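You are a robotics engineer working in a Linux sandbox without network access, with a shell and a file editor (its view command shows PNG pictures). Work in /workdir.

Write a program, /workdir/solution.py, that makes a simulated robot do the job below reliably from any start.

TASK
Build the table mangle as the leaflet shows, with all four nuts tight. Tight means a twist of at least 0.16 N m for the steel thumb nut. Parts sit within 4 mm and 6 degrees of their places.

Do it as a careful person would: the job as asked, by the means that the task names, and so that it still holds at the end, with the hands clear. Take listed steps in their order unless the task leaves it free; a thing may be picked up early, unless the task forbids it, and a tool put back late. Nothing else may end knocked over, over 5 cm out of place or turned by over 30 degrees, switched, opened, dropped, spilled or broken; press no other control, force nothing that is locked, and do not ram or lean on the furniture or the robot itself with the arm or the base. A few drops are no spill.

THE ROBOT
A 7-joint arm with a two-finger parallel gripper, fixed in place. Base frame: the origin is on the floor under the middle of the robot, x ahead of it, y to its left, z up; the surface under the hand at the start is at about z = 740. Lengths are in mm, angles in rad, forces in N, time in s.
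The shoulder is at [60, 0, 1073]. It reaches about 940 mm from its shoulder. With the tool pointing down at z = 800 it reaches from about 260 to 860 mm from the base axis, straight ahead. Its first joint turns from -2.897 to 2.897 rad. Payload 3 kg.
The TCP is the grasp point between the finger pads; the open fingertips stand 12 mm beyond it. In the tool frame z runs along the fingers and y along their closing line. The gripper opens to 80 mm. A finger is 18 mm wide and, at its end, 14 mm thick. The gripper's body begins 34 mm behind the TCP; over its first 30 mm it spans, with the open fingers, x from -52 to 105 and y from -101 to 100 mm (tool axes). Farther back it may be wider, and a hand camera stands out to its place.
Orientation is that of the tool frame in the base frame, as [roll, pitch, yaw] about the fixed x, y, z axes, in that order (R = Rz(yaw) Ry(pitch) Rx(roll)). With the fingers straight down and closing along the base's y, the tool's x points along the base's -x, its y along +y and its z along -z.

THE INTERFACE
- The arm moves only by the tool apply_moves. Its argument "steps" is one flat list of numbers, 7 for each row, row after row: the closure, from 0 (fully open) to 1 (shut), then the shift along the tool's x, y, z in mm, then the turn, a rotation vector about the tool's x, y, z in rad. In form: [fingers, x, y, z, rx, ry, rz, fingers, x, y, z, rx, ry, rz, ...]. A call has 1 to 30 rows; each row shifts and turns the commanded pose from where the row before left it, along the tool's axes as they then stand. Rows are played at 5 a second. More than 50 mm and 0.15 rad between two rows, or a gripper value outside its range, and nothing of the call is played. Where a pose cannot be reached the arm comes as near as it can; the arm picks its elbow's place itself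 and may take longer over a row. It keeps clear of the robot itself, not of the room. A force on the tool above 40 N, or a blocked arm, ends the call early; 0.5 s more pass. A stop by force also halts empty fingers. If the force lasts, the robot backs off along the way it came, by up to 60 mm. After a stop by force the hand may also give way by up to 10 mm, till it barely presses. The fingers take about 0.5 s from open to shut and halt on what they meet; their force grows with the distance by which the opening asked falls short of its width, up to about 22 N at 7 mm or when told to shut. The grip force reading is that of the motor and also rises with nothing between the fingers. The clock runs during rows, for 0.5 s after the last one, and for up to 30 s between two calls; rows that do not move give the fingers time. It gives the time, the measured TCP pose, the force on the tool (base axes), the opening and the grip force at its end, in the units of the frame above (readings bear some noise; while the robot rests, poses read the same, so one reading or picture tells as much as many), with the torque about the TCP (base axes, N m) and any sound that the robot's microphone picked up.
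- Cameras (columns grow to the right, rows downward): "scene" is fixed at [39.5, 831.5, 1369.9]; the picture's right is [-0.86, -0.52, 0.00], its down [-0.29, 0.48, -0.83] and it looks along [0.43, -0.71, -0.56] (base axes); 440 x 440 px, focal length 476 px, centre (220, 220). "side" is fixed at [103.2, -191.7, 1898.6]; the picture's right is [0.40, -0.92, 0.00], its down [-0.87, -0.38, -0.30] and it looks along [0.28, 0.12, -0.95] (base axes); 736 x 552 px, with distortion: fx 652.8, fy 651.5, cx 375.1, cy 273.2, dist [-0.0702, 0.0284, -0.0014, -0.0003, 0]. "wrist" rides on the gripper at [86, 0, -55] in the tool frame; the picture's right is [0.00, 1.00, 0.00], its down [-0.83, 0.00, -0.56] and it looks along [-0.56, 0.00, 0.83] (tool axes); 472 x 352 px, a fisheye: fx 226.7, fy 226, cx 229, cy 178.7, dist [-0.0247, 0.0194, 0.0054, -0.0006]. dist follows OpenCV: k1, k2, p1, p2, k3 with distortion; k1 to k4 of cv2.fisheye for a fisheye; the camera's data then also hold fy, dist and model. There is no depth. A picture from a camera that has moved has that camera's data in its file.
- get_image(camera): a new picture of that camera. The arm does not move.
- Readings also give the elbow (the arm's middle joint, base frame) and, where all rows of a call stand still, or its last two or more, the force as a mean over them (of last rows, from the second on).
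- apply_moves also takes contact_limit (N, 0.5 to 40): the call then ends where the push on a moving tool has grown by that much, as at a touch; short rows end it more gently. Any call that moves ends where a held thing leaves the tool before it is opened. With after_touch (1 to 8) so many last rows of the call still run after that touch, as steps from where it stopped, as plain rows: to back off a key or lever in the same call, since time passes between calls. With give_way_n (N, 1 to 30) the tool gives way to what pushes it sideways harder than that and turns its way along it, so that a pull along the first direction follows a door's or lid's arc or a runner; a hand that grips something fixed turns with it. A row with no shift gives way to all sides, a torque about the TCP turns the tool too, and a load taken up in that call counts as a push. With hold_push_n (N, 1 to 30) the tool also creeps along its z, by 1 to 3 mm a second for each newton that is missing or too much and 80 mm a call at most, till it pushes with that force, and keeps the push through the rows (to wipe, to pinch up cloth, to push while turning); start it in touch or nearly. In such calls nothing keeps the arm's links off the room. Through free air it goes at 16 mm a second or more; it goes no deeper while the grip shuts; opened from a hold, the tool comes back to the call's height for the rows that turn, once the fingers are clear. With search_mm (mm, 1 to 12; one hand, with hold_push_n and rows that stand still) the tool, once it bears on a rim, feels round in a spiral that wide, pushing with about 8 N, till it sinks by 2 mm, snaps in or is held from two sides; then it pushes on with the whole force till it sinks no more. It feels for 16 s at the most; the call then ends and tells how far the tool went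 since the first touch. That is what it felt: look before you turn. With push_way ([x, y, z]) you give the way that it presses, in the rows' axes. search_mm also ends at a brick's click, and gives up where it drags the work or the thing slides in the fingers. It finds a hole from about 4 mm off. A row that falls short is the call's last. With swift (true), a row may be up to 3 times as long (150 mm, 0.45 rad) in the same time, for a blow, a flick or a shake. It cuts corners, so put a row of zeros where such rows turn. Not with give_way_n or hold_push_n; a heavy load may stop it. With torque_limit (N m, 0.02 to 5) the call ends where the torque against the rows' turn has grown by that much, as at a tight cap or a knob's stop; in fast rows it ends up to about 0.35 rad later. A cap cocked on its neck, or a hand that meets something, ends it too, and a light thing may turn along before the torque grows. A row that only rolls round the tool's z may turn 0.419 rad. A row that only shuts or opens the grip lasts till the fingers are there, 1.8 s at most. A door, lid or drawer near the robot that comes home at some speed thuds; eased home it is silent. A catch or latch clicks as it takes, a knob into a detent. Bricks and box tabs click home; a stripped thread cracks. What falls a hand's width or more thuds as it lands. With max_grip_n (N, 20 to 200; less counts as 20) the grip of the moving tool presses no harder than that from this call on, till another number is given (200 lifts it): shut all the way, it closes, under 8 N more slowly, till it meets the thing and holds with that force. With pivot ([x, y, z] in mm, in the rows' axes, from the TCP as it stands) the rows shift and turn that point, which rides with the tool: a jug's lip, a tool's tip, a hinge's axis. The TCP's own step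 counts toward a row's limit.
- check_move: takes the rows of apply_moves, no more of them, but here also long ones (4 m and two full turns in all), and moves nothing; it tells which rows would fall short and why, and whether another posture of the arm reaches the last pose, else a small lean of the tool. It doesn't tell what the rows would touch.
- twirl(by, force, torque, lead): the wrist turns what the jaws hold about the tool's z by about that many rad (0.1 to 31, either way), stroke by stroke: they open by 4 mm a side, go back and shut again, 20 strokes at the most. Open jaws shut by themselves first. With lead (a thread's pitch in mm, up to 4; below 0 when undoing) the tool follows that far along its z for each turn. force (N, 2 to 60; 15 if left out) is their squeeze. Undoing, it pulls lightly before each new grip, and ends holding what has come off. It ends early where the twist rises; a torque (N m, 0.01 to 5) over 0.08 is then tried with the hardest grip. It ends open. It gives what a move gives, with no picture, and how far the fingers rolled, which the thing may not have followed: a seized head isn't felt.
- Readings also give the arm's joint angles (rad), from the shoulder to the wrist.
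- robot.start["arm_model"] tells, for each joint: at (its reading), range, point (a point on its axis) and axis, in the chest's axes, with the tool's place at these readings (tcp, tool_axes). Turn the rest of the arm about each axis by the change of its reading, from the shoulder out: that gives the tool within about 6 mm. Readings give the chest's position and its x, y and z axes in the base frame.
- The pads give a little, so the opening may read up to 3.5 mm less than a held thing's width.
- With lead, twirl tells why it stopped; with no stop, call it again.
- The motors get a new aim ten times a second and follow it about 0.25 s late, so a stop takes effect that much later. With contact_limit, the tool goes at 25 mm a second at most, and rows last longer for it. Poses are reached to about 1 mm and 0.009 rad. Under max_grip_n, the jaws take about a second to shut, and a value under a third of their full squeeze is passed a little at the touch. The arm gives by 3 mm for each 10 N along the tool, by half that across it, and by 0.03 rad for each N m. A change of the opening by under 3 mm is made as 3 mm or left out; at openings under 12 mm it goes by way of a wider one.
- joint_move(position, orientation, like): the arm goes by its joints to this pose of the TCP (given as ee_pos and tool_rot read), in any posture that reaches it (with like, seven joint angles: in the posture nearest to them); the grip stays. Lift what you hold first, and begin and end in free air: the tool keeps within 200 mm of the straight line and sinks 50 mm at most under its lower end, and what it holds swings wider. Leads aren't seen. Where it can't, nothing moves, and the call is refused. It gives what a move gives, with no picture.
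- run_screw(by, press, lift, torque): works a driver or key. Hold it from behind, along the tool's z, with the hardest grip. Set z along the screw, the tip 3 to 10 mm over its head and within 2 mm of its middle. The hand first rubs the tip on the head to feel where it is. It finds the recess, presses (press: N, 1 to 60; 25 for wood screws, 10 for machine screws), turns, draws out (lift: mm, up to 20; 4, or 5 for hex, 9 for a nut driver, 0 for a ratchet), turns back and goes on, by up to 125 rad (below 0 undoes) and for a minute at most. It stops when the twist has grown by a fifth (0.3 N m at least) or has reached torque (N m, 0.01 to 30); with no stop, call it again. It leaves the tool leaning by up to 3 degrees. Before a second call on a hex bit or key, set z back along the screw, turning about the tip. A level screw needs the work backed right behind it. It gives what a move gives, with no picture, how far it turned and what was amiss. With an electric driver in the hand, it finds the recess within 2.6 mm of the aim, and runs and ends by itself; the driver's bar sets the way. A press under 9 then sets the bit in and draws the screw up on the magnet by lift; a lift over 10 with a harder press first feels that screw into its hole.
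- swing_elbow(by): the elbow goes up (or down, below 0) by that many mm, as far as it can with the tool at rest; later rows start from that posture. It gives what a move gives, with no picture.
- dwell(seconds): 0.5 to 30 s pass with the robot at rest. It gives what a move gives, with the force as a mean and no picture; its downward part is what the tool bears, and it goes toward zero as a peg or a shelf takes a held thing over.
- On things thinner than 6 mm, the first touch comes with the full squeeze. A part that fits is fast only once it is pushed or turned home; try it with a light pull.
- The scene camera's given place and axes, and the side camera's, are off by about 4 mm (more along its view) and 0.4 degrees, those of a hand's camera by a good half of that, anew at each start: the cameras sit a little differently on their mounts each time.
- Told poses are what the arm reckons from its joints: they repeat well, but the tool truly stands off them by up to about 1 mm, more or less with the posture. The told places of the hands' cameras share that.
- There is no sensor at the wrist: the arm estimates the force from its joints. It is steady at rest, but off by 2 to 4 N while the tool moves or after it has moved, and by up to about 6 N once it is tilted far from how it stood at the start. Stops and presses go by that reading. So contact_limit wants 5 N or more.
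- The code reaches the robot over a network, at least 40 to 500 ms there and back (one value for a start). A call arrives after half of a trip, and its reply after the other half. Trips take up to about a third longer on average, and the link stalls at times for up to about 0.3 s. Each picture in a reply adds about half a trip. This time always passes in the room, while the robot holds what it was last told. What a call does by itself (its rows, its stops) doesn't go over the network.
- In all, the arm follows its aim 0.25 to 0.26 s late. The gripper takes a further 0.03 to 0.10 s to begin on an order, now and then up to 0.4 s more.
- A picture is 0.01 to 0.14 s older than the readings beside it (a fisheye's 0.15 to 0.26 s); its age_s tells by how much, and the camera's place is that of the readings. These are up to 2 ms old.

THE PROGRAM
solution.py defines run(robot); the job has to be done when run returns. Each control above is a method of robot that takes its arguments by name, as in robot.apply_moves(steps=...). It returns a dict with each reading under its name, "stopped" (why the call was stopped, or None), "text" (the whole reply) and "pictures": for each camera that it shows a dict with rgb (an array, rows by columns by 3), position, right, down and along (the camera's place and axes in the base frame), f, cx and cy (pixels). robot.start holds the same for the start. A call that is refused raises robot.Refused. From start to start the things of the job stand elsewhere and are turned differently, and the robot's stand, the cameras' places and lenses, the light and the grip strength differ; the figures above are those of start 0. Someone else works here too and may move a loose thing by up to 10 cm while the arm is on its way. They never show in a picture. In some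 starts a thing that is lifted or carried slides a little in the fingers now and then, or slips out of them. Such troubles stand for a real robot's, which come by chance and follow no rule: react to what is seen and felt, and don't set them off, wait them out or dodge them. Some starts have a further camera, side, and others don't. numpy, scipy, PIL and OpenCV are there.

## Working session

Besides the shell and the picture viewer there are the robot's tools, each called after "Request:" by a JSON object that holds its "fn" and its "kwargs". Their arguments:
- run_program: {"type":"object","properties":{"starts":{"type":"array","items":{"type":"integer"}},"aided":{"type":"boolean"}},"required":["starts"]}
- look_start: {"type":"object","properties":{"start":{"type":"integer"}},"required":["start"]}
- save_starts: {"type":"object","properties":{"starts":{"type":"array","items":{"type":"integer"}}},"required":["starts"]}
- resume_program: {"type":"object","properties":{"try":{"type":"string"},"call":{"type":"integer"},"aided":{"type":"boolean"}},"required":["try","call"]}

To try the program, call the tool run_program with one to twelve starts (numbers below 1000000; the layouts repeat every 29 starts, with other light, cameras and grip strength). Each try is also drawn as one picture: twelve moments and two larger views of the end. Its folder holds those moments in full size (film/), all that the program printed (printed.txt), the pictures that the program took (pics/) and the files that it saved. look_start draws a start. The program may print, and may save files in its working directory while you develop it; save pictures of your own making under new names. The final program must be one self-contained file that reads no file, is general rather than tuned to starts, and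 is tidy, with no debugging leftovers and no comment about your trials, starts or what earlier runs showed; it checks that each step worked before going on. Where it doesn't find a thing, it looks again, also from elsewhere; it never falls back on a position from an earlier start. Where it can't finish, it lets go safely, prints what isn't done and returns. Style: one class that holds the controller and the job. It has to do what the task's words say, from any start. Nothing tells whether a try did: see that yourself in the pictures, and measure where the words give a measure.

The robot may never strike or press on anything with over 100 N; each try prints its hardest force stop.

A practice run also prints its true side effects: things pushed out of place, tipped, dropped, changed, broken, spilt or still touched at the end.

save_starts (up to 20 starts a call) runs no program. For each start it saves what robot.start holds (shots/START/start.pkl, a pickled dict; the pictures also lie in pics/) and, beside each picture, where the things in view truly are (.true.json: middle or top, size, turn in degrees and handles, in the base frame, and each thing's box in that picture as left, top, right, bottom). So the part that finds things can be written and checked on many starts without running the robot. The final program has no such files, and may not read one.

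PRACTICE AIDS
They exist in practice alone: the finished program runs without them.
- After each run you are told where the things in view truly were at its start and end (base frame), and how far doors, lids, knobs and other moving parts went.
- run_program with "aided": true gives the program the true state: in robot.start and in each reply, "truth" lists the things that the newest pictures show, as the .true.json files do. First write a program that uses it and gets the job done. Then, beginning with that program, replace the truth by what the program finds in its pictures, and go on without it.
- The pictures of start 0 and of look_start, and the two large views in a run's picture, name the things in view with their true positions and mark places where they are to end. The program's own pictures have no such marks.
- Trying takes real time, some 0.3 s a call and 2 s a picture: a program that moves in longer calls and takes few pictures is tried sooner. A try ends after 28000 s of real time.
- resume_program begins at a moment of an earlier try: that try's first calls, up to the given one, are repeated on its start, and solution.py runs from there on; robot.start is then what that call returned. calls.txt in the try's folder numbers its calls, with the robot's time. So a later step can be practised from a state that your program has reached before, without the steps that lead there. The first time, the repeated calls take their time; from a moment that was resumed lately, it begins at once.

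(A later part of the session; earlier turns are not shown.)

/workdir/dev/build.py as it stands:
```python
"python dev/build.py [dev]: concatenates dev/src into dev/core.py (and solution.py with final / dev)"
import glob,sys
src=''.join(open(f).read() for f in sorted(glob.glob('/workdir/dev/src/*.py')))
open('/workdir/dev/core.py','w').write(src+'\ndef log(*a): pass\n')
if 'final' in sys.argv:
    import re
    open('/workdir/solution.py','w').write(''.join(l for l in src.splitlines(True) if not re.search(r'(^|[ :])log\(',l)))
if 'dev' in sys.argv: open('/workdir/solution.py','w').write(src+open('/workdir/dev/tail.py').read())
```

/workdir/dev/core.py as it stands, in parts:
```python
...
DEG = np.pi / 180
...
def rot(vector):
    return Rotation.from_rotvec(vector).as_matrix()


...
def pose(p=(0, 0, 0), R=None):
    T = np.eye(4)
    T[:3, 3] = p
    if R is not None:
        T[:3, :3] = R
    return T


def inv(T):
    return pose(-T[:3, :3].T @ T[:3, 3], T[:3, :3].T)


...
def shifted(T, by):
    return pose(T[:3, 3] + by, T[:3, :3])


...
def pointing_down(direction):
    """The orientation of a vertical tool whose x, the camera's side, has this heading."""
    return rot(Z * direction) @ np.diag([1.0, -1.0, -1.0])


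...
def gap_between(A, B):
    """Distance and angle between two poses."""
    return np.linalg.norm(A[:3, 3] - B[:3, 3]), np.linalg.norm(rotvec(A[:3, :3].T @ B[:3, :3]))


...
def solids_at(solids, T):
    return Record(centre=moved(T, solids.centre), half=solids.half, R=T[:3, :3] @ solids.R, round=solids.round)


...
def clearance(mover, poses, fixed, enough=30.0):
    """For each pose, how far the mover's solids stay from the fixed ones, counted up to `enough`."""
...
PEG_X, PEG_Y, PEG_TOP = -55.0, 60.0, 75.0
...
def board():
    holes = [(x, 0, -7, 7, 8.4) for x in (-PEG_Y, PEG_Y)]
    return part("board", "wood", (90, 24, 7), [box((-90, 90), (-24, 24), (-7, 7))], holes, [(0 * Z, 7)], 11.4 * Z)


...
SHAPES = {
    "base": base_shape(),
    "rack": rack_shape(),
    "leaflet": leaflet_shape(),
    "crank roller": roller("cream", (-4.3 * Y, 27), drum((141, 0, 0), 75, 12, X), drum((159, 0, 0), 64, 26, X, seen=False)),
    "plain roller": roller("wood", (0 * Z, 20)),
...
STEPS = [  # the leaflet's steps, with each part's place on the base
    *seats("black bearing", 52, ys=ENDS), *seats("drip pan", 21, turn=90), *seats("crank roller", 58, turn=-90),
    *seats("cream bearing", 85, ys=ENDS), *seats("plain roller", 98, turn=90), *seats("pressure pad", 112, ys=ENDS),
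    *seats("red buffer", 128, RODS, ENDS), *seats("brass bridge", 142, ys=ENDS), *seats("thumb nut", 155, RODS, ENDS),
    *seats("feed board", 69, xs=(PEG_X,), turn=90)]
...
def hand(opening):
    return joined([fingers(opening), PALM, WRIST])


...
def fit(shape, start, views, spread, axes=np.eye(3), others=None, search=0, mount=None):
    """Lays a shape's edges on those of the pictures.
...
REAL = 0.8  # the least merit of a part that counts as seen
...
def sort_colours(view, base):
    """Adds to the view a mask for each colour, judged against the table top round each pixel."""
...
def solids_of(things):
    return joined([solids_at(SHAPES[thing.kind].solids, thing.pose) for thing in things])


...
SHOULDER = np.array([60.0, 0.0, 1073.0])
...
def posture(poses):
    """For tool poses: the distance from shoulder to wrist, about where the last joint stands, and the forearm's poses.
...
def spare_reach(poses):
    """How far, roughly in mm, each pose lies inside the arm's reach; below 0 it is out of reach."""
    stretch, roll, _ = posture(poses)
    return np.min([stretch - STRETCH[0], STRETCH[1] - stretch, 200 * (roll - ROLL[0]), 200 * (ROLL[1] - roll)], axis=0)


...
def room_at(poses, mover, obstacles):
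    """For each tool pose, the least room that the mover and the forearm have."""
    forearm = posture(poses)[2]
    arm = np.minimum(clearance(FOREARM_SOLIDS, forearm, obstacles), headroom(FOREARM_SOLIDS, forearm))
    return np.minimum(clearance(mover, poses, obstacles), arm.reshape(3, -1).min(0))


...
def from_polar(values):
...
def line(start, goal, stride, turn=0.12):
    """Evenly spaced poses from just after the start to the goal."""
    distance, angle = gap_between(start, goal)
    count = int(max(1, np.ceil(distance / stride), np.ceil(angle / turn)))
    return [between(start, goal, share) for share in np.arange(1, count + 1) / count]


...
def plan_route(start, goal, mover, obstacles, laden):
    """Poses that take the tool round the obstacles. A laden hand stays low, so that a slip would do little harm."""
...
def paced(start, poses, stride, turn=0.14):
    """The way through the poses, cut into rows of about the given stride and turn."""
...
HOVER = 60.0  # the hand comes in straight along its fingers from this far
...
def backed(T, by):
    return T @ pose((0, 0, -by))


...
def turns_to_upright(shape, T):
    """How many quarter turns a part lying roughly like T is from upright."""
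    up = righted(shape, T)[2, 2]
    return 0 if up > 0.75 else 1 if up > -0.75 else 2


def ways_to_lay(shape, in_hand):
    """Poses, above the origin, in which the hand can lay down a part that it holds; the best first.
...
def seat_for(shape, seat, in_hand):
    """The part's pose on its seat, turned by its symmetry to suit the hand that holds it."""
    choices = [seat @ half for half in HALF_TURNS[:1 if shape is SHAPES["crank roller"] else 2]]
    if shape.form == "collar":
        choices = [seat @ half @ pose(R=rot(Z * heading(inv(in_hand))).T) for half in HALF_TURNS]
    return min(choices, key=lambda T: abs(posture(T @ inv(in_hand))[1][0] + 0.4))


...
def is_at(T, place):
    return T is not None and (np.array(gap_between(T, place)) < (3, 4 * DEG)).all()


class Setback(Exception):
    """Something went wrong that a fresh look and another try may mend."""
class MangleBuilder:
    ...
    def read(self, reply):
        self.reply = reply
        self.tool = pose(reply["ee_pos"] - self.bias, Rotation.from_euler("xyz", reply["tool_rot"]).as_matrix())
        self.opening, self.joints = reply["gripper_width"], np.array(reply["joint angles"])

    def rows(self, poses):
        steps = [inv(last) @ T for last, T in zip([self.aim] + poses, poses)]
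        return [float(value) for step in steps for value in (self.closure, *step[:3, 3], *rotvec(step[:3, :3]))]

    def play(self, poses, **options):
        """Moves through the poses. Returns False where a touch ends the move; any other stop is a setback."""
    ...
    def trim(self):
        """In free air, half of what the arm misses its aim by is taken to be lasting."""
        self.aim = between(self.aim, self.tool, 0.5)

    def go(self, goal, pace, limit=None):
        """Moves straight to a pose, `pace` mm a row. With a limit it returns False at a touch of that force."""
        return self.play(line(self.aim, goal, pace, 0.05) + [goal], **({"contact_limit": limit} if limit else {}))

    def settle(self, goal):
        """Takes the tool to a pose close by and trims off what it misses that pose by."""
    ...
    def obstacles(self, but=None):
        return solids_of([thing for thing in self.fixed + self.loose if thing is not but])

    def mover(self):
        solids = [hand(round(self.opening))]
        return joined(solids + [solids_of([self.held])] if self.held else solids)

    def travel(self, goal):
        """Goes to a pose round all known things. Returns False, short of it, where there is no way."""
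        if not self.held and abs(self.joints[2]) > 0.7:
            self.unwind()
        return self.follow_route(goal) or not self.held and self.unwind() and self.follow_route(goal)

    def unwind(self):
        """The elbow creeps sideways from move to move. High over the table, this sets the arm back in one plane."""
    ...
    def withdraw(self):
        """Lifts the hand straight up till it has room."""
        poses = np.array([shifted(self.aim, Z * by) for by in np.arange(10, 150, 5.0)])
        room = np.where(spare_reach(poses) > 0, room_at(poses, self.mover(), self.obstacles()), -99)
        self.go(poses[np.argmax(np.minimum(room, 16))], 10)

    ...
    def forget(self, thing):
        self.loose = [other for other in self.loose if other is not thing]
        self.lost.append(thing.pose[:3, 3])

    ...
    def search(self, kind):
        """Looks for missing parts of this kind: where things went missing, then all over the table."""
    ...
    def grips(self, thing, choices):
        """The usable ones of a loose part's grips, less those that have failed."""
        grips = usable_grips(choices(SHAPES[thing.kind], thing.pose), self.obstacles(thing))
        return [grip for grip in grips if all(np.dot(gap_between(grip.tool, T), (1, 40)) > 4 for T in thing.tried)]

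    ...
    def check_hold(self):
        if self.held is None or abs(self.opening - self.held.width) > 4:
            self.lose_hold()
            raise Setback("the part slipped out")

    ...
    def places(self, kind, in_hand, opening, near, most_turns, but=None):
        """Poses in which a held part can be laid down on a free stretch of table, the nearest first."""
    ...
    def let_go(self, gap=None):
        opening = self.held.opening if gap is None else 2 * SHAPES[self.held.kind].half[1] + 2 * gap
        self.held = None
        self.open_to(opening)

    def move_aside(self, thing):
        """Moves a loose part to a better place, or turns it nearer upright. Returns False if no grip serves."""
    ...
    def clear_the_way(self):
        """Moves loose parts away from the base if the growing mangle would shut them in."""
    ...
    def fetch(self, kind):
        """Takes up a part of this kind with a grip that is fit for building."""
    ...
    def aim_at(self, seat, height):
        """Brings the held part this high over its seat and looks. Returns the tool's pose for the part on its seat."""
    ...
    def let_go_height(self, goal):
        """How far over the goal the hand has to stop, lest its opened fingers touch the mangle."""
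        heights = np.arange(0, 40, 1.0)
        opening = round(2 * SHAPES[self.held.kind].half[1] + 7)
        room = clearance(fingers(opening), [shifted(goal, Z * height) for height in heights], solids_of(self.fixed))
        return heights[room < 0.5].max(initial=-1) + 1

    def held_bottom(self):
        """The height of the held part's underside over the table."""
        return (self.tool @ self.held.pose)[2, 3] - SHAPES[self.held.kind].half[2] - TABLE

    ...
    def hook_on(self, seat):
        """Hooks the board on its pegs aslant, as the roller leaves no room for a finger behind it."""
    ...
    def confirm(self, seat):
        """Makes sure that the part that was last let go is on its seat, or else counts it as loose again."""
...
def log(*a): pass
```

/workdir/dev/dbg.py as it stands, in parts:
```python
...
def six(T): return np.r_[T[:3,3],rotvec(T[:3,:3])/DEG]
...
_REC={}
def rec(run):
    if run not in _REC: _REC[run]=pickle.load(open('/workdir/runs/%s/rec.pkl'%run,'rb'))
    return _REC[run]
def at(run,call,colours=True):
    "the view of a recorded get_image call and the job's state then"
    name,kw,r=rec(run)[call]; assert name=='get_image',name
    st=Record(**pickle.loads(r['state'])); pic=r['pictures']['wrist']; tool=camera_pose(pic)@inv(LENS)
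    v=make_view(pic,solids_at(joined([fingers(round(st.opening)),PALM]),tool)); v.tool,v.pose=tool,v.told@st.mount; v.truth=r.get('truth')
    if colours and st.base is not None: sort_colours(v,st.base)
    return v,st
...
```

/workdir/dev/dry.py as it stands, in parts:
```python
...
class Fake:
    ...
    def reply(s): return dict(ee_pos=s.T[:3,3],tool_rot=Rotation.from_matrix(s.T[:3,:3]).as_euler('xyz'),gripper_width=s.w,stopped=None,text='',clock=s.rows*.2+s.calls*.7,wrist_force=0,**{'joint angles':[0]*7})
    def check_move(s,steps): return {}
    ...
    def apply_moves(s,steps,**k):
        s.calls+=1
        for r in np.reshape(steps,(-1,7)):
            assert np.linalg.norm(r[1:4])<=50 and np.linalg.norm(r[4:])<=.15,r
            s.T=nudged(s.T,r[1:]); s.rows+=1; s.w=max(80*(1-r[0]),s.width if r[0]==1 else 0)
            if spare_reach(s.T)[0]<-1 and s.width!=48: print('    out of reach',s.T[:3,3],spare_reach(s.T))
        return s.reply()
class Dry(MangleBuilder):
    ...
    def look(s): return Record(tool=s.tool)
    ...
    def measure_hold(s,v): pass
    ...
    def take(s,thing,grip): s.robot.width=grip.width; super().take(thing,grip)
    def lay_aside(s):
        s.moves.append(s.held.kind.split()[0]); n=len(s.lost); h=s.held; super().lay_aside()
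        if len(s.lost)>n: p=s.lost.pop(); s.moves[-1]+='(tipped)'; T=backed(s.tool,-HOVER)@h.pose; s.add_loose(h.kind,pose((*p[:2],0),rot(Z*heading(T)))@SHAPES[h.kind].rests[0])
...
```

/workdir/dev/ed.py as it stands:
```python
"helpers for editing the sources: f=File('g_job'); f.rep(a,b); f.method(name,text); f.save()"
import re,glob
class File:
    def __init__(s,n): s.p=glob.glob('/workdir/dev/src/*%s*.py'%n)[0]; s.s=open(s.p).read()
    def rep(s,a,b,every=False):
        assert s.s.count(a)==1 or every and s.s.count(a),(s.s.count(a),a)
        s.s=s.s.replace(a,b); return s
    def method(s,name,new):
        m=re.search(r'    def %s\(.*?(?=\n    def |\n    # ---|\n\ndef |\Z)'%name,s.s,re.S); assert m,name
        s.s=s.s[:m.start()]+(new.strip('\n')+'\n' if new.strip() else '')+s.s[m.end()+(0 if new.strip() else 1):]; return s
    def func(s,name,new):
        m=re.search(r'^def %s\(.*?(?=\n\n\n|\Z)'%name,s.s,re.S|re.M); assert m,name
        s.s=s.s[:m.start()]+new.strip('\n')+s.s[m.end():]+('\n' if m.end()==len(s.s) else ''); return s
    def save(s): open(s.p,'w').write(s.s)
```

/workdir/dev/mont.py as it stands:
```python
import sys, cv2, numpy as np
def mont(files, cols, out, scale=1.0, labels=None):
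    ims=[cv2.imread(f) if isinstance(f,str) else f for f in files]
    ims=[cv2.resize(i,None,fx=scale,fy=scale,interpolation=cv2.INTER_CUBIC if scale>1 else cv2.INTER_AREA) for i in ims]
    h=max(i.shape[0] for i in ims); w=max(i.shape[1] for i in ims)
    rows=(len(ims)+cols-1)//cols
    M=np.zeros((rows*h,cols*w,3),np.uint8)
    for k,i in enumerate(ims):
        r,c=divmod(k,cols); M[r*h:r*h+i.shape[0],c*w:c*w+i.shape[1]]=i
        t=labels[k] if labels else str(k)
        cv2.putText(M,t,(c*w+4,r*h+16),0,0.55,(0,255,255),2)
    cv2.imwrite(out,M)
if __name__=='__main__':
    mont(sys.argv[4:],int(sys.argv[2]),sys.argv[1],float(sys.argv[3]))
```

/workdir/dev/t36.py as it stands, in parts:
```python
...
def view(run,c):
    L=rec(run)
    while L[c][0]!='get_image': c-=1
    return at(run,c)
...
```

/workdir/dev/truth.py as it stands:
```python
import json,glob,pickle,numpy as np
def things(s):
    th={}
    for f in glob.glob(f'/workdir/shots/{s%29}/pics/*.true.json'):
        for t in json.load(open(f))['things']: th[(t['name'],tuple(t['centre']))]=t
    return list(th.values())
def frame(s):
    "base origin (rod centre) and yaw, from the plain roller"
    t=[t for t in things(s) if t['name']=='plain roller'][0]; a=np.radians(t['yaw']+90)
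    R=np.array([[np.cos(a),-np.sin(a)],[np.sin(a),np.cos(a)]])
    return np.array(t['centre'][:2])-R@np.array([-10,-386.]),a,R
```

```bash
cd /workdir; cat dev/tail.py; python dev/build.py; cat dev/core.py > solution.py; cat >> solution.py <<'E'

import pickle, re
def run(robot):
    j=MangleBuilder(robot); j.fixed=[Record(kind='base',pose=pose((2000,0,0)))]; out=[]
    for side in (1,-1):
        j.travel(from_polar((side*1.5,420,1060,np.pi,0,0))[0]); j.unwind()
        for r in (300,340,380,420,470,540):
            for z in (790,900,1050):
                for spin,lean in ((np.pi,(0,0)),(np.pi*1.5,(0,0)),(np.pi,(0.4,0))):
                    if side<0 and (spin!=np.pi or lean[0]): continue
                    bs=np.r_[1.5,np.linspace(1.75,2.8,29)]*side
                    P=list(from_polar([(b,r,z,spin,*lean) for b in bs]))
                    if spare_reach(P[0])[0]<0: continue
                    t=robot.check_move(steps=j.rows(P))['text']; m=re.search(r'\(row (\d+): ([^;]*)',t)
                    out.append((P,t)); print(side,r,z,'%.1f'%spin,lean, m and ('%.0f'%np.degrees(bs[int(m.group(1))-1]),m.group(2)))
    pickle.dump(out,open('probe.pkl','wb'))
E
for r in runs/020* runs/022*; do awk '/STEP/{k=$4" "$5} / seat [0-9]/{print k,$3}' $r/log.txt; done | sort | awk '{k=$1" "$2; a[k]=a[k]" "$3} END{for(k in a) print k, substr(a[k],1,60)}'
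```

```text
# ---- dev recorder
import pickle, traceback, time
np.set_printoptions(suppress=True, precision=1, linewidth=200)
CALLS=[0]
def log(*a): print('[%d]'%CALLS[0],*a,flush=True)
class Recorder:
    def __init__(s, robot):
        s.robot=robot; s.start=robot.start; s.Refused=robot.Refused; s.log=[('start',{},robot.start)]; s.job=None
    def __getattr__(s, name):
        def call(**kw):
            r=getattr(s.robot,name)(**kw); CALLS[0]+=1
            if name=='get_image' and s.job is not None:
                j=s.job; r['state']=pickle.dumps({k:getattr(j,k) for k in ('mount','base','fixed','loose','held','opening')})
            s.log.append((name,kw,r)); return r
        return call
def run(robot):
    rec=Recorder(robot); t0=time.time()
    import contextlib
    try:
        with open('log.txt','w') as f, contextlib.redirect_stdout(f):
            rec.job=MangleBuilder(rec)
            try: rec.job.run()
            except Exception: traceback.print_exc(file=f)
    finally: pickle.dump(rec.log,open('rec.pkl','wb'))
    L=open('log.txt').read().split('\n')
    print('calls',CALLS[0],'real %.0f cpu %.0f'%(time.time()-t0,time.process_time()),*[l[:110] for l in L if l.startswith(('Gave','Not b','Trace')) or 'Done' in l or 'Error' in l],sep=' | ')
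crank roller  0.73 0.74 0.75 0.76 0.77 0.77 0.78 0.78 0.78 0.78 0.78 0.78
black bearing  0.59 0.65 0.66 0.66 0.66 0.67 0.67 0.67 0.67 0.67 0.68 0.69
plain roller  0.72 0.73 0.75 0.75 0.76 0.76 0.77 0.80 0.80 0.81 0.82 0.84
cream bearing  0.73 0.75 0.75 0.80 0.80 0.80 0.80 0.80 0.82 0.82 0.83 0.83
red buffer  0.62 0.63 0.63 0.64 0.64 0.65 0.66 0.66 0.67 0.67 0.67 0.68
brass bridge  0.73 0.74 0.77 0.77 0.78 0.78 0.78 0.79 0.80 0.80 0.81 0.81
thumb nut  0.61 0.61 0.61 0.63 0.63 0.64 0.65 0.65 0.65 0.66 0.66 0.66
feed board  0.84 0.84 0.85 0.85 0.86 0.88 0.89 0.90 0.92 0.93 0.93 0.93
drip pan  0.61 0.62 0.64 0.66 0.69 0.70 0.71 0.72 0.73 0.73 0.74 0.74
pressure pad  0.72 0.73 0.74 0.74 0.74 0.75 0.75 0.76 0.76 0.77 0.78 0.78
```

Request:
{"fn": "run_program", "kwargs": {"starts": [300]}}

```text
start 300: the program ran to its end; ended at 24 s after 78 calls; force stops 0; side effects: none; picture: runs/023_start300/film.png
truly, at the start (base frame, mm): black bearing middle [119.0, 514.0, 752.0], turned 152.0 degrees; black bearing middle [-151.0, 594.0, 752.0], turned 126.0 degrees; cream bearing middle [146.0, 326.0, 760.0], turned -18.0 degrees; cream bearing middle [-11.0, 483.0, 760.0], turned 47.0 degrees; pressure pad middle [223.0, 610.0, 747.0], turned -4.0 degrees; pressure pad middle [13.0, 672.0, 747.0], turned -97.0 degrees; brass bridge middle [8.0, 392.0, 745.0], turned 88.0 degrees; brass bridge middle [-141.0, 464.0, 745.0], turned 24.0 degrees; red buffer middle [181.0, 523.0, 749.0], turned -93.0 degrees; red buffer middle [-125.0, 274.0, 749.0], turned -173.0 degrees; red buffer middle [159.0, 250.0, 749.0], turned -103.0 degrees; red buffer middle [62.0, 283.0, 749.0], turned -163.0 degrees; crank roller middle [626.0, 506.0, 784.0], turned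 0.0 degrees; plain roller middle [736.0, 484.0, 784.0], turned 0.0 degrees; drip pan middle [262.0, 324.0, 749.0], turned 101.0 degrees; feed board middle [439.0, 339.0, 747.0], turned -175.0 degrees
truly, at the end (base frame, mm): black bearing middle [119.0, 514.0, 752.0], turned 152.0 degrees; black bearing middle [-151.0, 594.0, 752.0], turned 126.0 degrees; cream bearing middle [146.0, 326.0, 760.0], turned -18.0 degrees; cream bearing middle [-11.0, 483.0, 760.0], turned 47.0 degrees; pressure pad middle [223.0, 610.0, 747.0], turned -4.0 degrees; pressure pad middle [13.0, 672.0, 747.0], turned -97.0 degrees; brass bridge middle [8.0, 392.0, 745.0], turned 88.0 degrees; brass bridge middle [-141.0, 464.0, 745.0], turned 24.0 degrees; red buffer middle [181.0, 523.0, 749.0], turned -93.0 degrees; red buffer middle [-125.0, 274.0, 749.0], turned -173.0 degrees; red buffer middle [159.0, 250.0, 749.0], turned -103.0 degrees; red buffer middle [62.0, 283.0, 749.0], turned -163.0 degrees; crank roller middle [626.0, 506.0, 784.0], turned 0.0 degrees; plain roller middle [736.0, 484.0, 784.0], turned 0.0 degrees; drip pan middle [262.0, 324.0, 749.0], turned 101.0 degrees; feed board middle [439.0, 339.0, 747.0], turned -175.0 degrees
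the robot's body")
1 380 900 3.1 (0.4, 0) ('128', "the arm would meet the robot's body")
1 380 1050 3.1 (0, 0) ('120', "the arm would meet the robot's body")
1 380 1050 4.7 (0, 0) ('120', "the arm would meet the robot's body")
1 380 1050 3.1 (0.4, 0) ('128', "the arm would meet the robot's body")
1 420 790 3.1 (0, 0) ('128', "the arm would meet the robot's body")
1 420 790 4.7 (0, 0) ('128', "the arm would meet the robot's body")
1 420 790 3.1 (0.4, 0) ('141', "the arm would meet the robot's body")
1 420 900 3.1 (0, 0) ('117', "the arm would meet the robot's body")
1 420 900 4.7 (0, 0) ('117', "the arm would meet the robot's body")
1 420 900 3.1 (0.4, 0) ('126', "the arm would meet the robot's body")
1 420 1050 3.1 (0, 0) ('122', "the arm would meet the robot's body")
1 420 1050 4.7 (0, 0) ('122', "the arm would meet the robot's body")
1 420 1050 3.1 (0.4, 0) ('130', "the arm would meet the robot's body")
1 470 790 3.1 (0, 0) ('137', "the arm would meet the robot's body")
1 470 790 4.7 (0, 0) ('137', "the arm would meet the robot's body")
1 470 790 3.1 (0.4, 0) ('150', "the arm would meet the robot's body")
1 470 900 3.1 (0, 0) ('130', "the arm would meet the robot's body")
1 470 900 4.7 (0, 0) ('128', "the arm would meet the robot's body")
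1 470 900 3.1 (0.4, 0) ('139', "the arm would meet the robot's body")
1 470 1050 3.1 (0, 0) ('122', "the arm would meet the robot's body")
1 470 1050 4.7 (0, 0) ('122', "the arm would meet the robot's body")
1 470 1050 3.1 (0.4, 0) ('130', "the arm would meet the robot's body")
1 540 790 3.1 (0, 0) None
1 540 790 4.7 (0, 0) None
1 540 790 3.1 (0.4, 0) None
1 540 900 3.1 (0, 0) ('145', "the arm would meet the robot's body")
1 540 900 4.7 (0, 0) ('150', "the arm would meet the robot's body")
1 540 900 3.1 (0.4, 0) ('156', "the arm would meet the robot's body")
1 540 1050 3.1 (0, 0) ('128', "the arm would meet the robot's body")
1 540 1050 4.7 (0, 0) ('122', "the arm would meet the robot's body")
1 540 1050 3.1 (0.4, 0) ('137', "the arm would meet the robot's body")
-1 300 790 3.1 (0, 0) None
-1 300 1050 3.1 (0, 0) None
-1 340 790 3.1 (0, 0) None
-1 340 900 3.1 (0, 0) None
-1 340 1050 3.1 (0, 0) None
-1 380 790 3.1 (0, 0) None
-1 380 900 3.1 (0, 0) None
-1 380 1050 3.1 (0, 0) None
-1 420 790 3.1 (0, 0) None
-1 420 900 3.1 (0, 0) None
-1 420 1050 3.1 (0, 0) None
-1 470 790 3.1 (0, 0) None
-1 470 900 3.1 (0, 0) None
-1 470 1050 3.1 (0, 0) None
-1 540 790 3.1 (0, 0) None
-1 540 900 3.1 (0, 0) None
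-1 540 1050 3.1 (0, 0) None
```

```bash
cd /workdir; head -36 runs/023_start300/printed.txt | cut -c1-60
```

```text
1 300 790 3.1 (0, 0) ('120', "the arm would meet the robot's
1 300 790 4.7 (0, 0) ('128', "the arm would meet the robot's
1 300 790 3.1 (0.4, 0) ('124', "the arm would meet the robot
1 300 900 3.1 (0.4, 0) ('122', "the arm would meet the robot
1 300 1050 3.1 (0, 0) ('120', "the arm would meet the robot'
1 300 1050 4.7 (0, 0) ('128', "the arm would meet the robot'
1 300 1050 3.1 (0.4, 0) ('124', "the arm would meet the robo
1 340 790 3.1 (0, 0) ('130', "the arm would meet the robot's
1 340 790 4.7 (0, 0) ('132', "the arm would meet the robot's
1 340 790 3.1 (0.4, 0) ('130', "the arm would meet the robot
1 340 900 3.1 (0, 0) ('120', "the arm would meet the robot's
1 340 900 4.7 (0, 0) ('120', "the arm would meet the robot's
1 340 900 3.1 (0.4, 0) ('124', "the arm would meet the robot
1 340 1050 3.1 (0, 0) ('122', "the arm would meet the robot'
1 340 1050 4.7 (0, 0) ('122', "the arm would meet the robot'
1 340 1050 3.1 (0.4, 0) ('130', "the arm would meet the robo
1 380 790 3.1 (0, 0) ('124', "the arm would meet the robot's
1 380 790 4.7 (0, 0) ('128', "the arm would meet the robot's
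1 380 790 3.1 (0.4, 0) ('135', "the arm would meet the robot
1 380 900 3.1 (0, 0) ('117', "the arm would meet the robot's
1 380 900 4.7 (0, 0) ('117', "the arm would meet the robot's
1 380 900 3.1 (0.4, 0) ('128', "the arm would meet the robot
1 380 1050 3.1 (0, 0) ('120', "the arm would meet the robot'
1 380 1050 4.7 (0, 0) ('120', "the arm would meet the robot'
1 380 1050 3.1 (0.4, 0) ('128', "the arm would meet the robo
1 420 790 3.1 (0, 0) ('128', "the arm would meet the robot's
1 420 790 4.7 (0, 0) ('128', "the arm would meet the robot's
1 420 790 3.1 (0.4, 0) ('141', "the arm would meet the robot
1 420 900 3.1 (0, 0) ('117', "the arm would meet the robot's
1 420 900 4.7 (0, 0) ('117', "the arm would meet the robot's
1 420 900 3.1 (0.4, 0) ('126', "the arm would meet the robot
1 420 1050 3.1 (0, 0) ('122', "the arm would meet the robot'
1 420 1050 4.7 (0, 0) ('122', "the arm would meet the robot'
1 420 1050 3.1 (0.4, 0) ('130', "the arm would meet the robo
1 470 790 3.1 (0, 0) ('137', "the arm would meet the robot's
1 470 790 4.7 (0, 0) ('137', "the arm would meet the robot's
```

View /workdir/start0/pics/000_side.png

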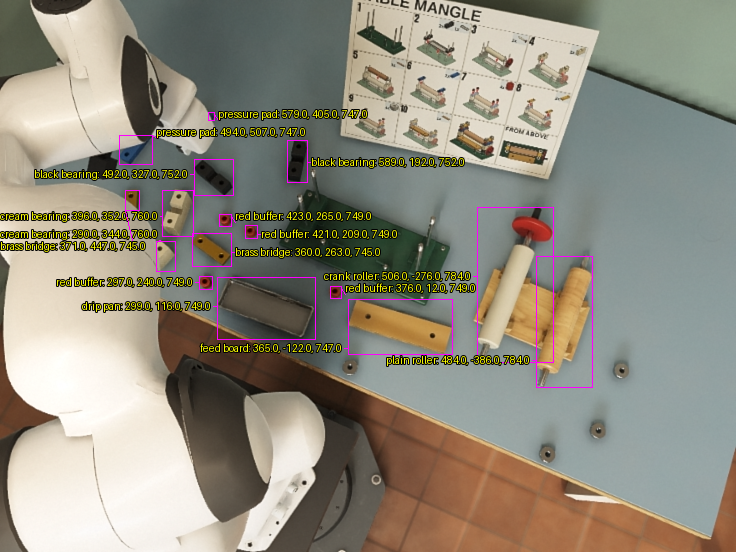

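```bash
cd /workdir; cat > dev/t59.py <<'E'
from dbg import *
base=pose((494,-50,740)); seat=STEPS[-1]; sh=SHAPES['feed board']
fixed=solids_of([Record(kind='base',pose=base)]+[Record(kind=s.kind,pose=base@s.pose) for s in STEPS[:-1]])
rest=solids_of([Record(kind=s.kind,pose=base@s.pose) for s in STEPS[:-1]])
for along,drop in ((0,0),(36,0),(0,3)):
    in_hand=inv(pose(X*along)@pose(sh.grip+Z*drop,pointing_down(0)))
    place=inv(base)@seat_for(sh,base@seat.pose,in_hand); goal=base@place@inv(in_hand)
    pivot=base@pose((PEG_X,0,PEG_TOP)); board=inv(pivot)@shifted(goal@in_hand,Z*(PEG_TOP-69+7))
    def aslant(angle,out,up): return pivot@pose((-out,0,up),rot(-Y*angle*DEG))@board@inv(in_hand)
    for name,way,op,held in (('in',[(0,22,56),(0,22,26),(24,3,7)],48,True),('hook',[(24,3,7),(24,0,2),(24,0,0),(23,0,-1.5),(22,0,-3),(20,0,-4),(18,0,-5)],48,False),('out',[(18,0,-5),(18,5,10),(0,22,26),(0,22,70)],52,False)):
        P=[aslant(*w) for w in way]; P=np.array(paced(P[0],P[1:],4,.04))
        print(along,drop,name,'hand',clearance(hand(op),P,fixed).round(0))
        if held: print('   board',clearance(solids_at(sh.solids,in_hand),P,fixed).round(0))
        print('   stretch',posture(P)[0].round(0))
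E
python dev/t59.py
```

```text
0 0 in hand [19. 19. 19. 19. 19. 19. 18. 17. 16. 15. 13. 12. 11. 10.  8.  7.  6.  6.]
   board [14. 15. 15. 15. 15. 15. 15. 14. 12. 10.  8.  8.  8.  8.  8.  8.  8.  6.]
   stretch [273. 273. 273. 273. 273. 272. 273. 267. 261. 255. 249. 244. 241. 236. 231. 228. 226. 224.]
0 0 hook hand [4. 3. 2. 1. 1.]
   stretch [227. 229. 234. 238. 243.]
0 0 out hand [ 0.  1.  3.  4.  5.  7.  8. 10. 12. 13. 14. 16. 17. 17. 17. 17. 17. 17. 18. 22. 26. 30. 30.]
   stretch [240. 238. 236. 234. 237. 242. 245. 249. 254. 260. 266. 273. 272. 272. 273. 273. 273. 273. 273. 274. 274. 275. 275.]
36 0 in hand [19. 19. 19. 19. 19. 19. 18. 17. 16. 15. 13. 12. 11. 10.  8.  7.  6.  6.]
   board [14. 15. 15. 15. 15. 15. 15. 14. 12. 10.  8.  8.  8.  8.  8.  8.  8.  6.]
   stretch [280. 280. 279. 279. 279. 279. 279. 274. 268. 262. 256. 251. 253. 246. 242. 238. 235. 233.]
36 0 hook hand [4. 3. 2. 1. 1.]
   stretch [236. 238. 242. 247. 251.]
36 0 out hand [ 0.  1.  3.  4.  5.  7.  8. 10. 12. 13. 14. 16. 17. 17. 17. 17. 17. 17. 18. 22. 26. 30. 30.]
   stretch [249. 247. 245. 244. 248. 254. 252. 257. 262. 267. 273. 279. 279. 279. 279. 279. 280. 280. 280. 280. 281. 281. 282.]
0 3 in hand [19. 19. 19. 19. 19. 19. 19. 18. 16. 15. 14. 13. 11. 10.  9.  8.  8.  7.]
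   board [14. 15. 15. 15. 15. 15. 15. 14. 12. 10.  8.  8.  8.  8.  8.  8.  8.  6.]
   stretch [273. 273. 273. 273. 273. 272. 272. 267. 260. 254. 248. 243. 240. 234. 230. 226. 224. 222.]
0 3 hook hand [5. 4. 3. 2. 2.]
   stretch [225. 227. 232. 236. 241.]
0 3 out hand [ 1.  2.  3.  5.  6.  7.  9. 10. 12. 14. 15. 17. 17. 17. 17. 17. 17. 17. 21. 25. 29. 30. 30.]
   stretch [239. 236. 234. 232. 236. 241. 243. 248. 254. 260. 266. 272. 272. 273. 273. 273. 273. 273. 274. 274. 275. 275. 275.]
```

```bash
cd /workdir; cat > dev/p2.py <<'E'
import sys; sys.path.insert(0,'/workdir/dev')
from ed import File
f=File('g_job')
f.rep('''        self.left = list(STEPS)
''','''        self.left = list(STEPS)
        self.unconfirmed = False  # whether the last of the fixed parts is yet to be seen on its seat
''')
f.method('follow_route','''    def in_reach(self, poses):
        return "would fall short" not in self.robot.check_move(steps=self.rows(poses))

    def follow_route(self, goal):
        route = plan_route(self.aim, goal, self.mover(), self.obstacles(), self.held is not None)
        if route is None:
            log('no route')
            return False
        poses = paced(self.aim, route, 28 if self.held else 42) + [goal] * 2
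        for i in range(0, len(poses), 30):
            if not self.in_reach(poses[i:i + 30]):
                log('would fall short')
                return False
            self.play(poses[i:i + 30])
        self.trim()
        return True
''')
f.method('withdraw','''    def withdraw(self):
        """Lifts the hand straight up till it has room, as far as the arm can."""
        poses = np.array([shifted(self.aim, Z * by) for by in np.arange(10, 150, 5.0)])
        room = np.where(spare_reach(poses) > 0, room_at(poses, self.mover(), self.obstacles()), -99)
        with suppress(Setback):
            self.go(poses[np.argmax(np.minimum(room, 16))], 10)
''')
f.rep('''        result = fit(SHAPES["base"], self.base, views, (3, 3, 0.5, 0, 0, 0.01), search=6, mount=self.mount)
''','''        result = fit_mount(self.base, self.mount, views)
''')
f.rep('''        first.pose = first.told @ self.mount
        leaflet = find_leaflet([sort_colours(view, self.base) for view in [first] + views], self.base)
''','''        for view in [first] + views:
            view.pose = view.told @ self.mount
            sort_colours(view, self.base)
        leaflet = find_leaflet([first] + views, self.base)
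''')
f.rep('''        """Comes in over a loose part, looks at it again, grips it and lifts it."""
''','''        """Comes in over a loose part, looks at it again, grips it and lifts it. Returns False if it cannot get there."""
''')
f.rep('''        if not self.travel(backed(grip.tool, HOVER)):
            raise Setback(f"no way to the {thing.kind}")
''','''        if not (self.travel(backed(grip.tool, HOVER)) and self.in_reach(line(self.aim, grip.tool, 10))):
            return False
''')
f.rep('''        if result.merit < REAL - 0.1 or all(other is not thing for other in self.loose):
            self.forget(thing)
            raise Setback(f"the {thing.kind} is not where it was")
        tool = result.pose @ inv(thing.pose) @ grip.tool
        thing.pose = result.pose
''','''        if result.score < 0.4 or all(other is not thing for other in self.loose):
            self.forget(thing)
            raise Setback(f"the {thing.kind} is not where it was")
        tool = result.pose @ inv(thing.pose) @ grip.tool
        thing.pose = result.pose
        if gap_between(tool, grip.tool)[1] > 1:
            thing.tried = []
            raise Setback(f"the {thing.kind} lies another way round")
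''')
f.rep('''        self.go(backed(tool, 30), 8)
        self.check_hold()
''','''        self.go(backed(tool, 30), 8)
        self.check_hold()
        return True
''')
f.rep('''        spots = spots[np.argsort(np.linalg.norm(spots - near[:2], axis=1))]
''','''        spots = spots[np.arctan2(spots[:, 1], spots[:, 0] - SHOULDER[0]) < MAST_BEARING]
        spots = spots[np.argsort(np.linalg.norm(spots - near[:2], axis=1))]
''')
f.rep("self.tool[:3, 3], 2), 0, 12, 2):","self.tool[:3, 3], 2), 0, 45, 3):")
f.method('move_aside','''    def move_aside(self, thing):
        """Moves a loose part to a better place, or turns it nearer upright. Returns False if no grip serves."""
        shape = SHAPES[thing.kind]
        turns = max(0, turns_to_upright(shape, thing.pose) - 1)
        options = [(grip, ways_to_lay(shape, inv(grip.tool) @ thing.pose)) for grip in self.grips(thing, other_grips)]
        options = [(grip.cost + lays[0].cost, grip) for grip, lays in options if lays and lays[0].turns <= turns]
        placeless = 0
        for _, grip in sorted(options, key=lambda option: option[0])[:80]:
            if next(self.places(thing.kind, inv(grip.tool) @ thing.pose, grip.opening, thing.pose[:3, 3], turns, thing), None) is None:
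                placeless += 1
            elif self.take(thing, grip):
                self.lay_aside()
                return True
            if placeless > 4:
                break
        return False
''')
f.rep('''            options = [(thing, grip) for thing in things for grip in self.grips(thing, building_grips)[:1]]
            if options:
                return self.take(*min(options, key=lambda option: option[1].cost))
''','''            options = [(thing, grip) for thing in things for grip in self.grips(thing, building_grips)]
            if any(self.take(*option) for option in sorted(options, key=lambda option: option[1].cost)):
                return
''')
f.method('feel_past','''    def feel_round(self):
        """Presses lightly and feels round in a spiral till the held part sinks in."""
        self.read(self.robot.apply_moves(steps=self.rows([self.aim] * 3), hold_push_n=8, search_mm=4))
        log('  feel', self.reply['stopped'], self.tool[:3, 3] - self.aim[:3, 3], self.reply.get('the tool went since the first touch'))
        self.aim = self.tool
        self.check_hold()

    def feel_past(self, edge):
        """Returns whether feeling round takes the held part past an edge at this height."""
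        self.feel_round()
        return self.held_bottom() < edge - 4
''')
f.rep('''        for _ in range(3):
            goal = self.aim_at(seat, 33)
            height = self.let_go_height(goal)
            self.settle(shifted(goal, Z * 30))
            self.go(shifted(goal, Z * height), 1.5, 10)
            log('  laid at', height, self.tool[:3, 3] - goal[:3, 3])
            if self.tool[2, 3] - goal[2, 3] < height + (3 if seat.kind == "drip pan" else 7):
''','''        for attempt in range(3):
            goal = self.aim_at(seat, 33)
            height = self.let_go_height(goal)
            low_enough = goal[2, 3] + height + (3 if seat.kind == "drip pan" else 7)
            self.settle(shifted(goal, Z * 30))
            self.go(shifted(goal, Z * height), 1.5, 10)
            log('  laid at', height, self.tool[:3, 3] - goal[:3, 3])
            if attempt and self.tool[2, 3] > low_enough:
                self.feel_round()
            if self.tool[2, 3] < low_enough:
''')
f.method('hook_on','''    def hook_on(self, seat):
        """Hooks the board on its pegs aslant, as the roller leaves no room for a finger behind it."""
        goal = self.aim_at(seat, 125)
        pivot = self.base @ pose((PEG_X, 0, PEG_TOP))
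        board = inv(pivot) @ shifted(goal @ self.held.pose, Z * (PEG_TOP - seat.pose[2, 3] + SHAPES[seat.kind].half[2]))
        in_hand = self.held

        def aslant(*steps):
            """Tool poses from the board's slant in degrees and its place in front of and over the pegs."""
            return [pivot @ pose((-out, 0, up), rot(-Y * slant * DEG)) @ board @ inv(in_hand.pose) for slant, out, up in steps]

        if not self.play(paced(self.aim, aslant((0, 22, 90), (0, 22, 28), (24, 4, 10)), 4, 0.05), contact_limit=12):
            raise Setback("the board met something above its pegs")
        self.measure_hold(self.look())
        self.settle(*aslant((24, 3, 7)))
        way = aslant((24, 0, 2), (24, 0, 0), (23, 0, -1.5), (22, 0, -3), (20, 0, -4), (18, 0, -5))
        self.play(paced(self.aim, way, 1, 0.02), contact_limit=12)
        self.check_hold()
        self.let_go(2)
        self.play(paced(self.aim, [backed(self.aim, 16)] + aslant((0, 22, 28), (0, 22, 60)), 4, 0.05))
''')
f.rep('''                if is_at(found, place):
                    break
        return found
''','''                if is_at(found, place):
                    break
        if not views:
            raise Setback("no way to look at the mangle")
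        return found
''')
f.rep('''        self.fixed.append(Record(kind=seat.kind, pose=place))
        self.withdraw()
        for _ in range(4):
''','''        self.withdraw()
        for _ in range(4):
''')
f.rep('''        self.fixed.pop()
''','''        self.fixed.pop()
        self.unconfirmed = False
''')
f.method('build','''    def install(self, seat):
        self.clear_the_way()
        self.fetch(seat.kind)
        ways = {"pan": self.lay_in, "roller": self.lay_in, "board": self.hook_on}
        way = self.screw_on if seat.kind == "thumb nut" else ways.get(SHAPES[seat.kind].form, self.put_on_rods)
        try:
            way(seat)
        except Setback:  # a part that slips out right over its seat may well have come to rest on it
            log('setback in install')
            if self.held or np.linalg.norm((self.tool - self.base @ seat.pose)[:2, 3]) > 65:
                raise
        self.fixed.append(Record(kind=seat.kind, pose=self.base @ seat.pose))
        self.unconfirmed = True

    def build(self, seat):
        if not self.unconfirmed:
            self.install(seat)
        self.confirm(seat)
        self.unconfirmed = False
        self.left.pop(0)
''')
f.save()
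f=File('e_arm')
f.rep('''STRETCH, ROLL =''','''MAST_BEARING = 108 * DEG  # farther round to the left, the arm comes near the robot's mast
STRETCH, ROLL =''')
f.save()
f=File('d_detect')
f.rep('''def find_leaflet(views, base):''','''def fit_mount(base, mount, views):
    """Fits the base and the camera's mount together, from several starts lest the fit catch on wrong edges."""
    best, draws = Record(pose=base, mount=mount, score=-1), np.random.default_rng(0)
    for scatter in (0, 0, 3, 3, 3, 3, 3, 3, 3, 3):
        noise = draws.normal(0, scatter, (2, 3))
        result = fit(SHAPES["base"], shifted(best.pose, noise[0] * (1, 1, 0)), views, (3, 3, 0.5, 0, 0, 0.01), search=6,
                     mount=best.mount @ pose(noise[1]))
        if result.score > best.score + 0.01:
            best = result
    return best


def find_leaflet(views, base):''')
f.save()
E
python dev/p2.py; cat > dev/t58.py <<'E'
from dbg import *
import re, dbg
g=np.random.default_rng(1)
for run in ('022_start311','022_start312','022_start314','022_start318','022_start306'):
    d='/workdir/runs/'+run; L=rec(run)
    c0,c1=[int(next(re.match(r'\[(\d+)\]',l).group(1) for l in open(d+'/log.txt') if k in l)) for k in ('] base name','calibrated')]
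    calls=[c for c in range(c0+1,c1+1) if L[c][0]=='get_image']
    V=[at(run,c,False)[0] for c in calls]; st=at(run,calls[0],False)[1]
    ref=None; t=time.time()
    for trial in range(7):
        B,M=st.base,np.eye(4); sc=[]
        if trial:
            M=ref[1]@pose(g.normal(0,3.5,3),rot(g.normal(0,.005,3))); B=shifted(ref[0],np.r_[g.normal(0,3.5,2),0])
        r=fit_mount(B,M,V); B,M=r.pose,r.mount
        if not trial: ref=B,M
        print(run,'%.3f'%r.score,six(B)[[0,1,2,5]],six(M)[:3] if not trial else (six(M)-six(ref[1]))[:3])
    dbg._REC.clear()
print(time.time()-t)
E
python dev/t58.py; cat dev/dry.py
```

```text
022_start311 0.753 [544.48  48.89 740.02  -0.01] [ 1.27  1.15 -2.98]
022_start311 0.752 [544.48  48.89 740.06  -0.03] [-0.04  0.   -0.03]
022_start311 0.752 [544.48  48.89 740.06  -0.04] [ 0.07  0.05 -0.03]
022_start311 0.753 [544.48  48.89 740.07  -0.02] [-0.01  0.02 -0.04]
022_start311 0.753 [544.48  48.89 740.04   0.  ] [-0.05 -0.01 -0.02]
022_start311 0.752 [544.5   48.89 740.08   0.01] [-0.04  0.12 -0.04]
022_start311 0.752 [544.49  48.88 740.03  -0.02] [-0.05 -0.03 -0.01]
022_start312 0.705 [348.82 420.83 740.01  44.91] [-0.29  0.53  3.32]
022_start312 0.706 [348.82 420.84 740.    44.96] [-0.1  -0.01  0.02]
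022_start312 0.705 [348.8  420.85 740.02  44.94] [ 0.01 -0.02 -0.01]
022_start312 0.706 [348.82 420.83 739.98  44.92] [ 0.08 -0.    0.04]
022_start312 0.706 [348.82 420.84 740.01  44.97] [-0.13  0.03  0.01]
022_start312 0.706 [348.81 420.84 740.03  44.94] [-0.09 -0.01 -0.01]
022_start312 0.705 [348.81 420.84 740.04  44.95] [ 0.07  0.06 -0.01]
022_start314 0.715 [495.17 -49.47 740.13  -0.12] [2.24 2.14 4.48]
022_start314 0.715 [495.2  -49.47 740.23  -0.14] [ 0.09  0.1  -0.04]
022_start314 0.716 [495.2  -49.46 740.22  -0.1 ] [ 0.01  0.04 -0.04]
022_start314 0.716 [495.2  -49.47 740.2   -0.14] [ 0.09  0.1  -0.02]
022_start314 0.715 [495.2  -49.47 740.03  -0.12] [ 0.07 -0.06  0.11]
022_start314 0.716 [495.2  -49.48 740.18  -0.13] [ 0.04  0.07 -0.01]
022_start314 0.716 [495.2  -49.49 740.16  -0.16] [ 0.14 -0.01  0.02]
022_start318 0.717 [ 421.39 -420.62  740.27  -44.86] [-2.68  0.09 -0.06]
022_start318 0.718 [ 421.39 -420.62  740.35  -44.84] [-0.08  0.06 -0.06]
022_start318 0.718 [ 421.38 -420.6   740.32  -44.85] [-0.08 -0.03 -0.05]
022_start318 0.717 [ 421.42 -420.6   740.38  -44.87] [ 0.09  0.07 -0.07]
022_start318 0.718 [ 421.38 -420.62  740.37  -44.87] [-0.16  0.07 -0.07]
022_start318 0.718 [ 421.36 -420.62  740.3   -44.88] [-0.2  -0.02 -0.03]
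022_start318 0.718 [ 421.38 -420.62  740.35  -44.89] [ 0.11  0.02 -0.06]
022_start306 0.730 [384.4  384.65 738.53  45.29] [0.19 0.04 0.82]
022_start306 0.732 [384.4  384.66 737.97  45.32] [-0.12 -0.31  0.4 ]
022_start306 0.733 [384.4  384.67 738.02  45.31] [-0.06 -0.25  0.37]
022_start306 0.733 [384.39 384.66 738.08  45.33] [-0.17 -0.26  0.32]
022_start306 0.732 [384.4  384.66 738.09  45.3 ] [-0.13 -0.23  0.31]
022_start306 0.733 [384.4  384.65 738.12  45.32] [-0.11 -0.21  0.28]
022_start306 0.733 [384.4  384.65 738.04  45.28] [-0.05 -0.31  0.36]
84.72021913528442
"dry run of the planning logic on true layouts: no physics, perfect sight"
from dbg import *
from t11 import layout
VERB='-v' in sys.argv
def lg(*a):
    if VERB and a[0]!='play' or a[0] in('SETBACK','no route'): print('   ',*a)
core.log=lg
class Fake:
    class Refused(Exception): pass
    def __init__(s,T): s.T=T; s.w=80; s.width=0; s.rows=0; s.calls=0; s.start=s.reply(); s.start['pictures']={'wrist':dict(position=T[:3,3],right=X,down=Y,along=Z)}
    def reply(s): return dict(ee_pos=s.T[:3,3],tool_rot=Rotation.from_matrix(s.T[:3,:3]).as_euler('xyz'),gripper_width=s.w,stopped=None,text='',clock=s.rows*.2+s.calls*.7,wrist_force=0,**{'joint angles':[0]*7})
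    def check_move(s,steps): return {}
    def twirl(s,**k): s.w=34; return {**s.reply(),'stopped':'torque asked for'}
    def apply_moves(s,steps,**k):
        s.calls+=1
        for r in np.reshape(steps,(-1,7)):
            assert np.linalg.norm(r[1:4])<=50 and np.linalg.norm(r[4:])<=.15,r
            s.T=nudged(s.T,r[1:]); s.rows+=1; s.w=max(80*(1-r[0]),s.width if r[0]==1 else 0)
            if spare_reach(s.T)[0]<-1 and s.width!=48: print('    out of reach',s.T[:3,3],spare_reach(s.T))
        return s.reply()
class Dry(MangleBuilder):
    moves=0
    def locate_base(s): s.base=s.B; s.fixed=s.K
    def survey(s,*a):
        if not s.loose and len(s.left)==len(STEPS):
            for t in s.L: s.add_loose(t.kind,t.pose)
    def look(s): return Record(tool=s.tool)
    def look_at(s,*a): return []
    def take_stock(s,*a,**k): pass
    def measure_hold(s,v): pass
    def inspect(s,seat): s.open_to(80); s.travel(s.over_base(min(seat.pose[0,3],0)-55,.4*seat.pose[1,3],235,180)); return s.base@seat.pose
    def take(s,thing,grip): s.robot.width=grip.width; super().take(thing,grip)
    def lay_aside(s):
        s.moves.append(s.held.kind.split()[0]); n=len(s.lost); h=s.held; super().lay_aside()
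        if len(s.lost)>n: p=s.lost.pop(); s.moves[-1]+='(tipped)'; T=backed(s.tool,-HOVER)@h.pose; s.add_loose(h.kind,pose((*p[:2],0),rot(Z*heading(T)))@SHAPES[h.kind].rests[0])
core.refine=lambda kind,T,*a: Record(pose=T,merit=1.1,score=.8)
core.fit=lambda shape,T,*a,**k: Record(pose=T,score=.8,count=100)
def nuts(B,K,L,rng):
    while sum(t.kind=='thumb nut' for t in L)<4:
        T=B@pose((rng.uniform(-230,200),rng.uniform(-540,100),8))
        if 260<np.linalg.norm((T[:3,3]-SHOULDER)[:2])<800 and clearance(SHAPES['thumb nut'].solids,T,solids_of(K+L))[0]>25: L.append(Record(kind='thumb nut',pose=T))
if __name__=='__main__':
  for s in [int(a) for a in sys.argv[1:] if a.isdigit()] or range(29):
    t0=time.time(); B,K,L=layout(s); nuts(B,K,L,np.random.default_rng(s))
    r=Fake(B@pose((-20,0,300),pointing_down(np.pi))); j=Dry(r); j.B,j.K,j.L=B,[k for k in K if k.kind!='rack'],L; j.moves=[]; j.run()
    print(s,'left',len(j.left),j.moves,'rows',r.rows,'calls',r.calls,'%.0fs'%(time.time()-t0),flush=True)
```

```bash
cd /workdir; sed -i 's/        in_hand = self.held$/        held = self.held/; s/@ board @ inv(in_hand.pose) for/@ board @ inv(held.pose) for/' dev/src/g_job.py; sed -i 's/s.robot.width=grip.width; super().take(thing,grip)/s.robot.width=grip.width; return super().take(thing,grip)/' dev/dry.py; python dev/dry.py 0 10 24 13 23; python dev/build.py dev
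```

```text
0 left 0 ['feed', 'black', 'drip', 'thumb', 'thumb'] rows 2964 calls 389 46s
10 left 0 ['red', 'thumb', 'pressure', 'red', 'red', 'thumb'] rows 2977 calls 400 38s
    no route
    SETBACK no way to the base with the drip pan
24 left 0 ['drip', 'drip', 'red', 'thumb'] rows 2899 calls 377 38s
13 left 0 ['brass', 'red', 'thumb'] rows 2846 calls 365 36s
    SETBACK the thumb nut cannot be taken up
    SETBACK no thumb nut was found
    SETBACK no thumb nut was found
    SETBACK no thumb nut was found
    SETBACK no thumb nut was found
    SETBACK no thumb nut was found
    SETBACK no thumb nut was found
    SETBACK no thumb nut was found
    SETBACK no thumb nut was found
    SETBACK no thumb nut was found
Gave up: no thumb nut was found.
Not built in: thumb nut, feed board
23 left 2 ['red', 'black', 'cream', 'pressure'] rows 2554 calls 334 30s
```

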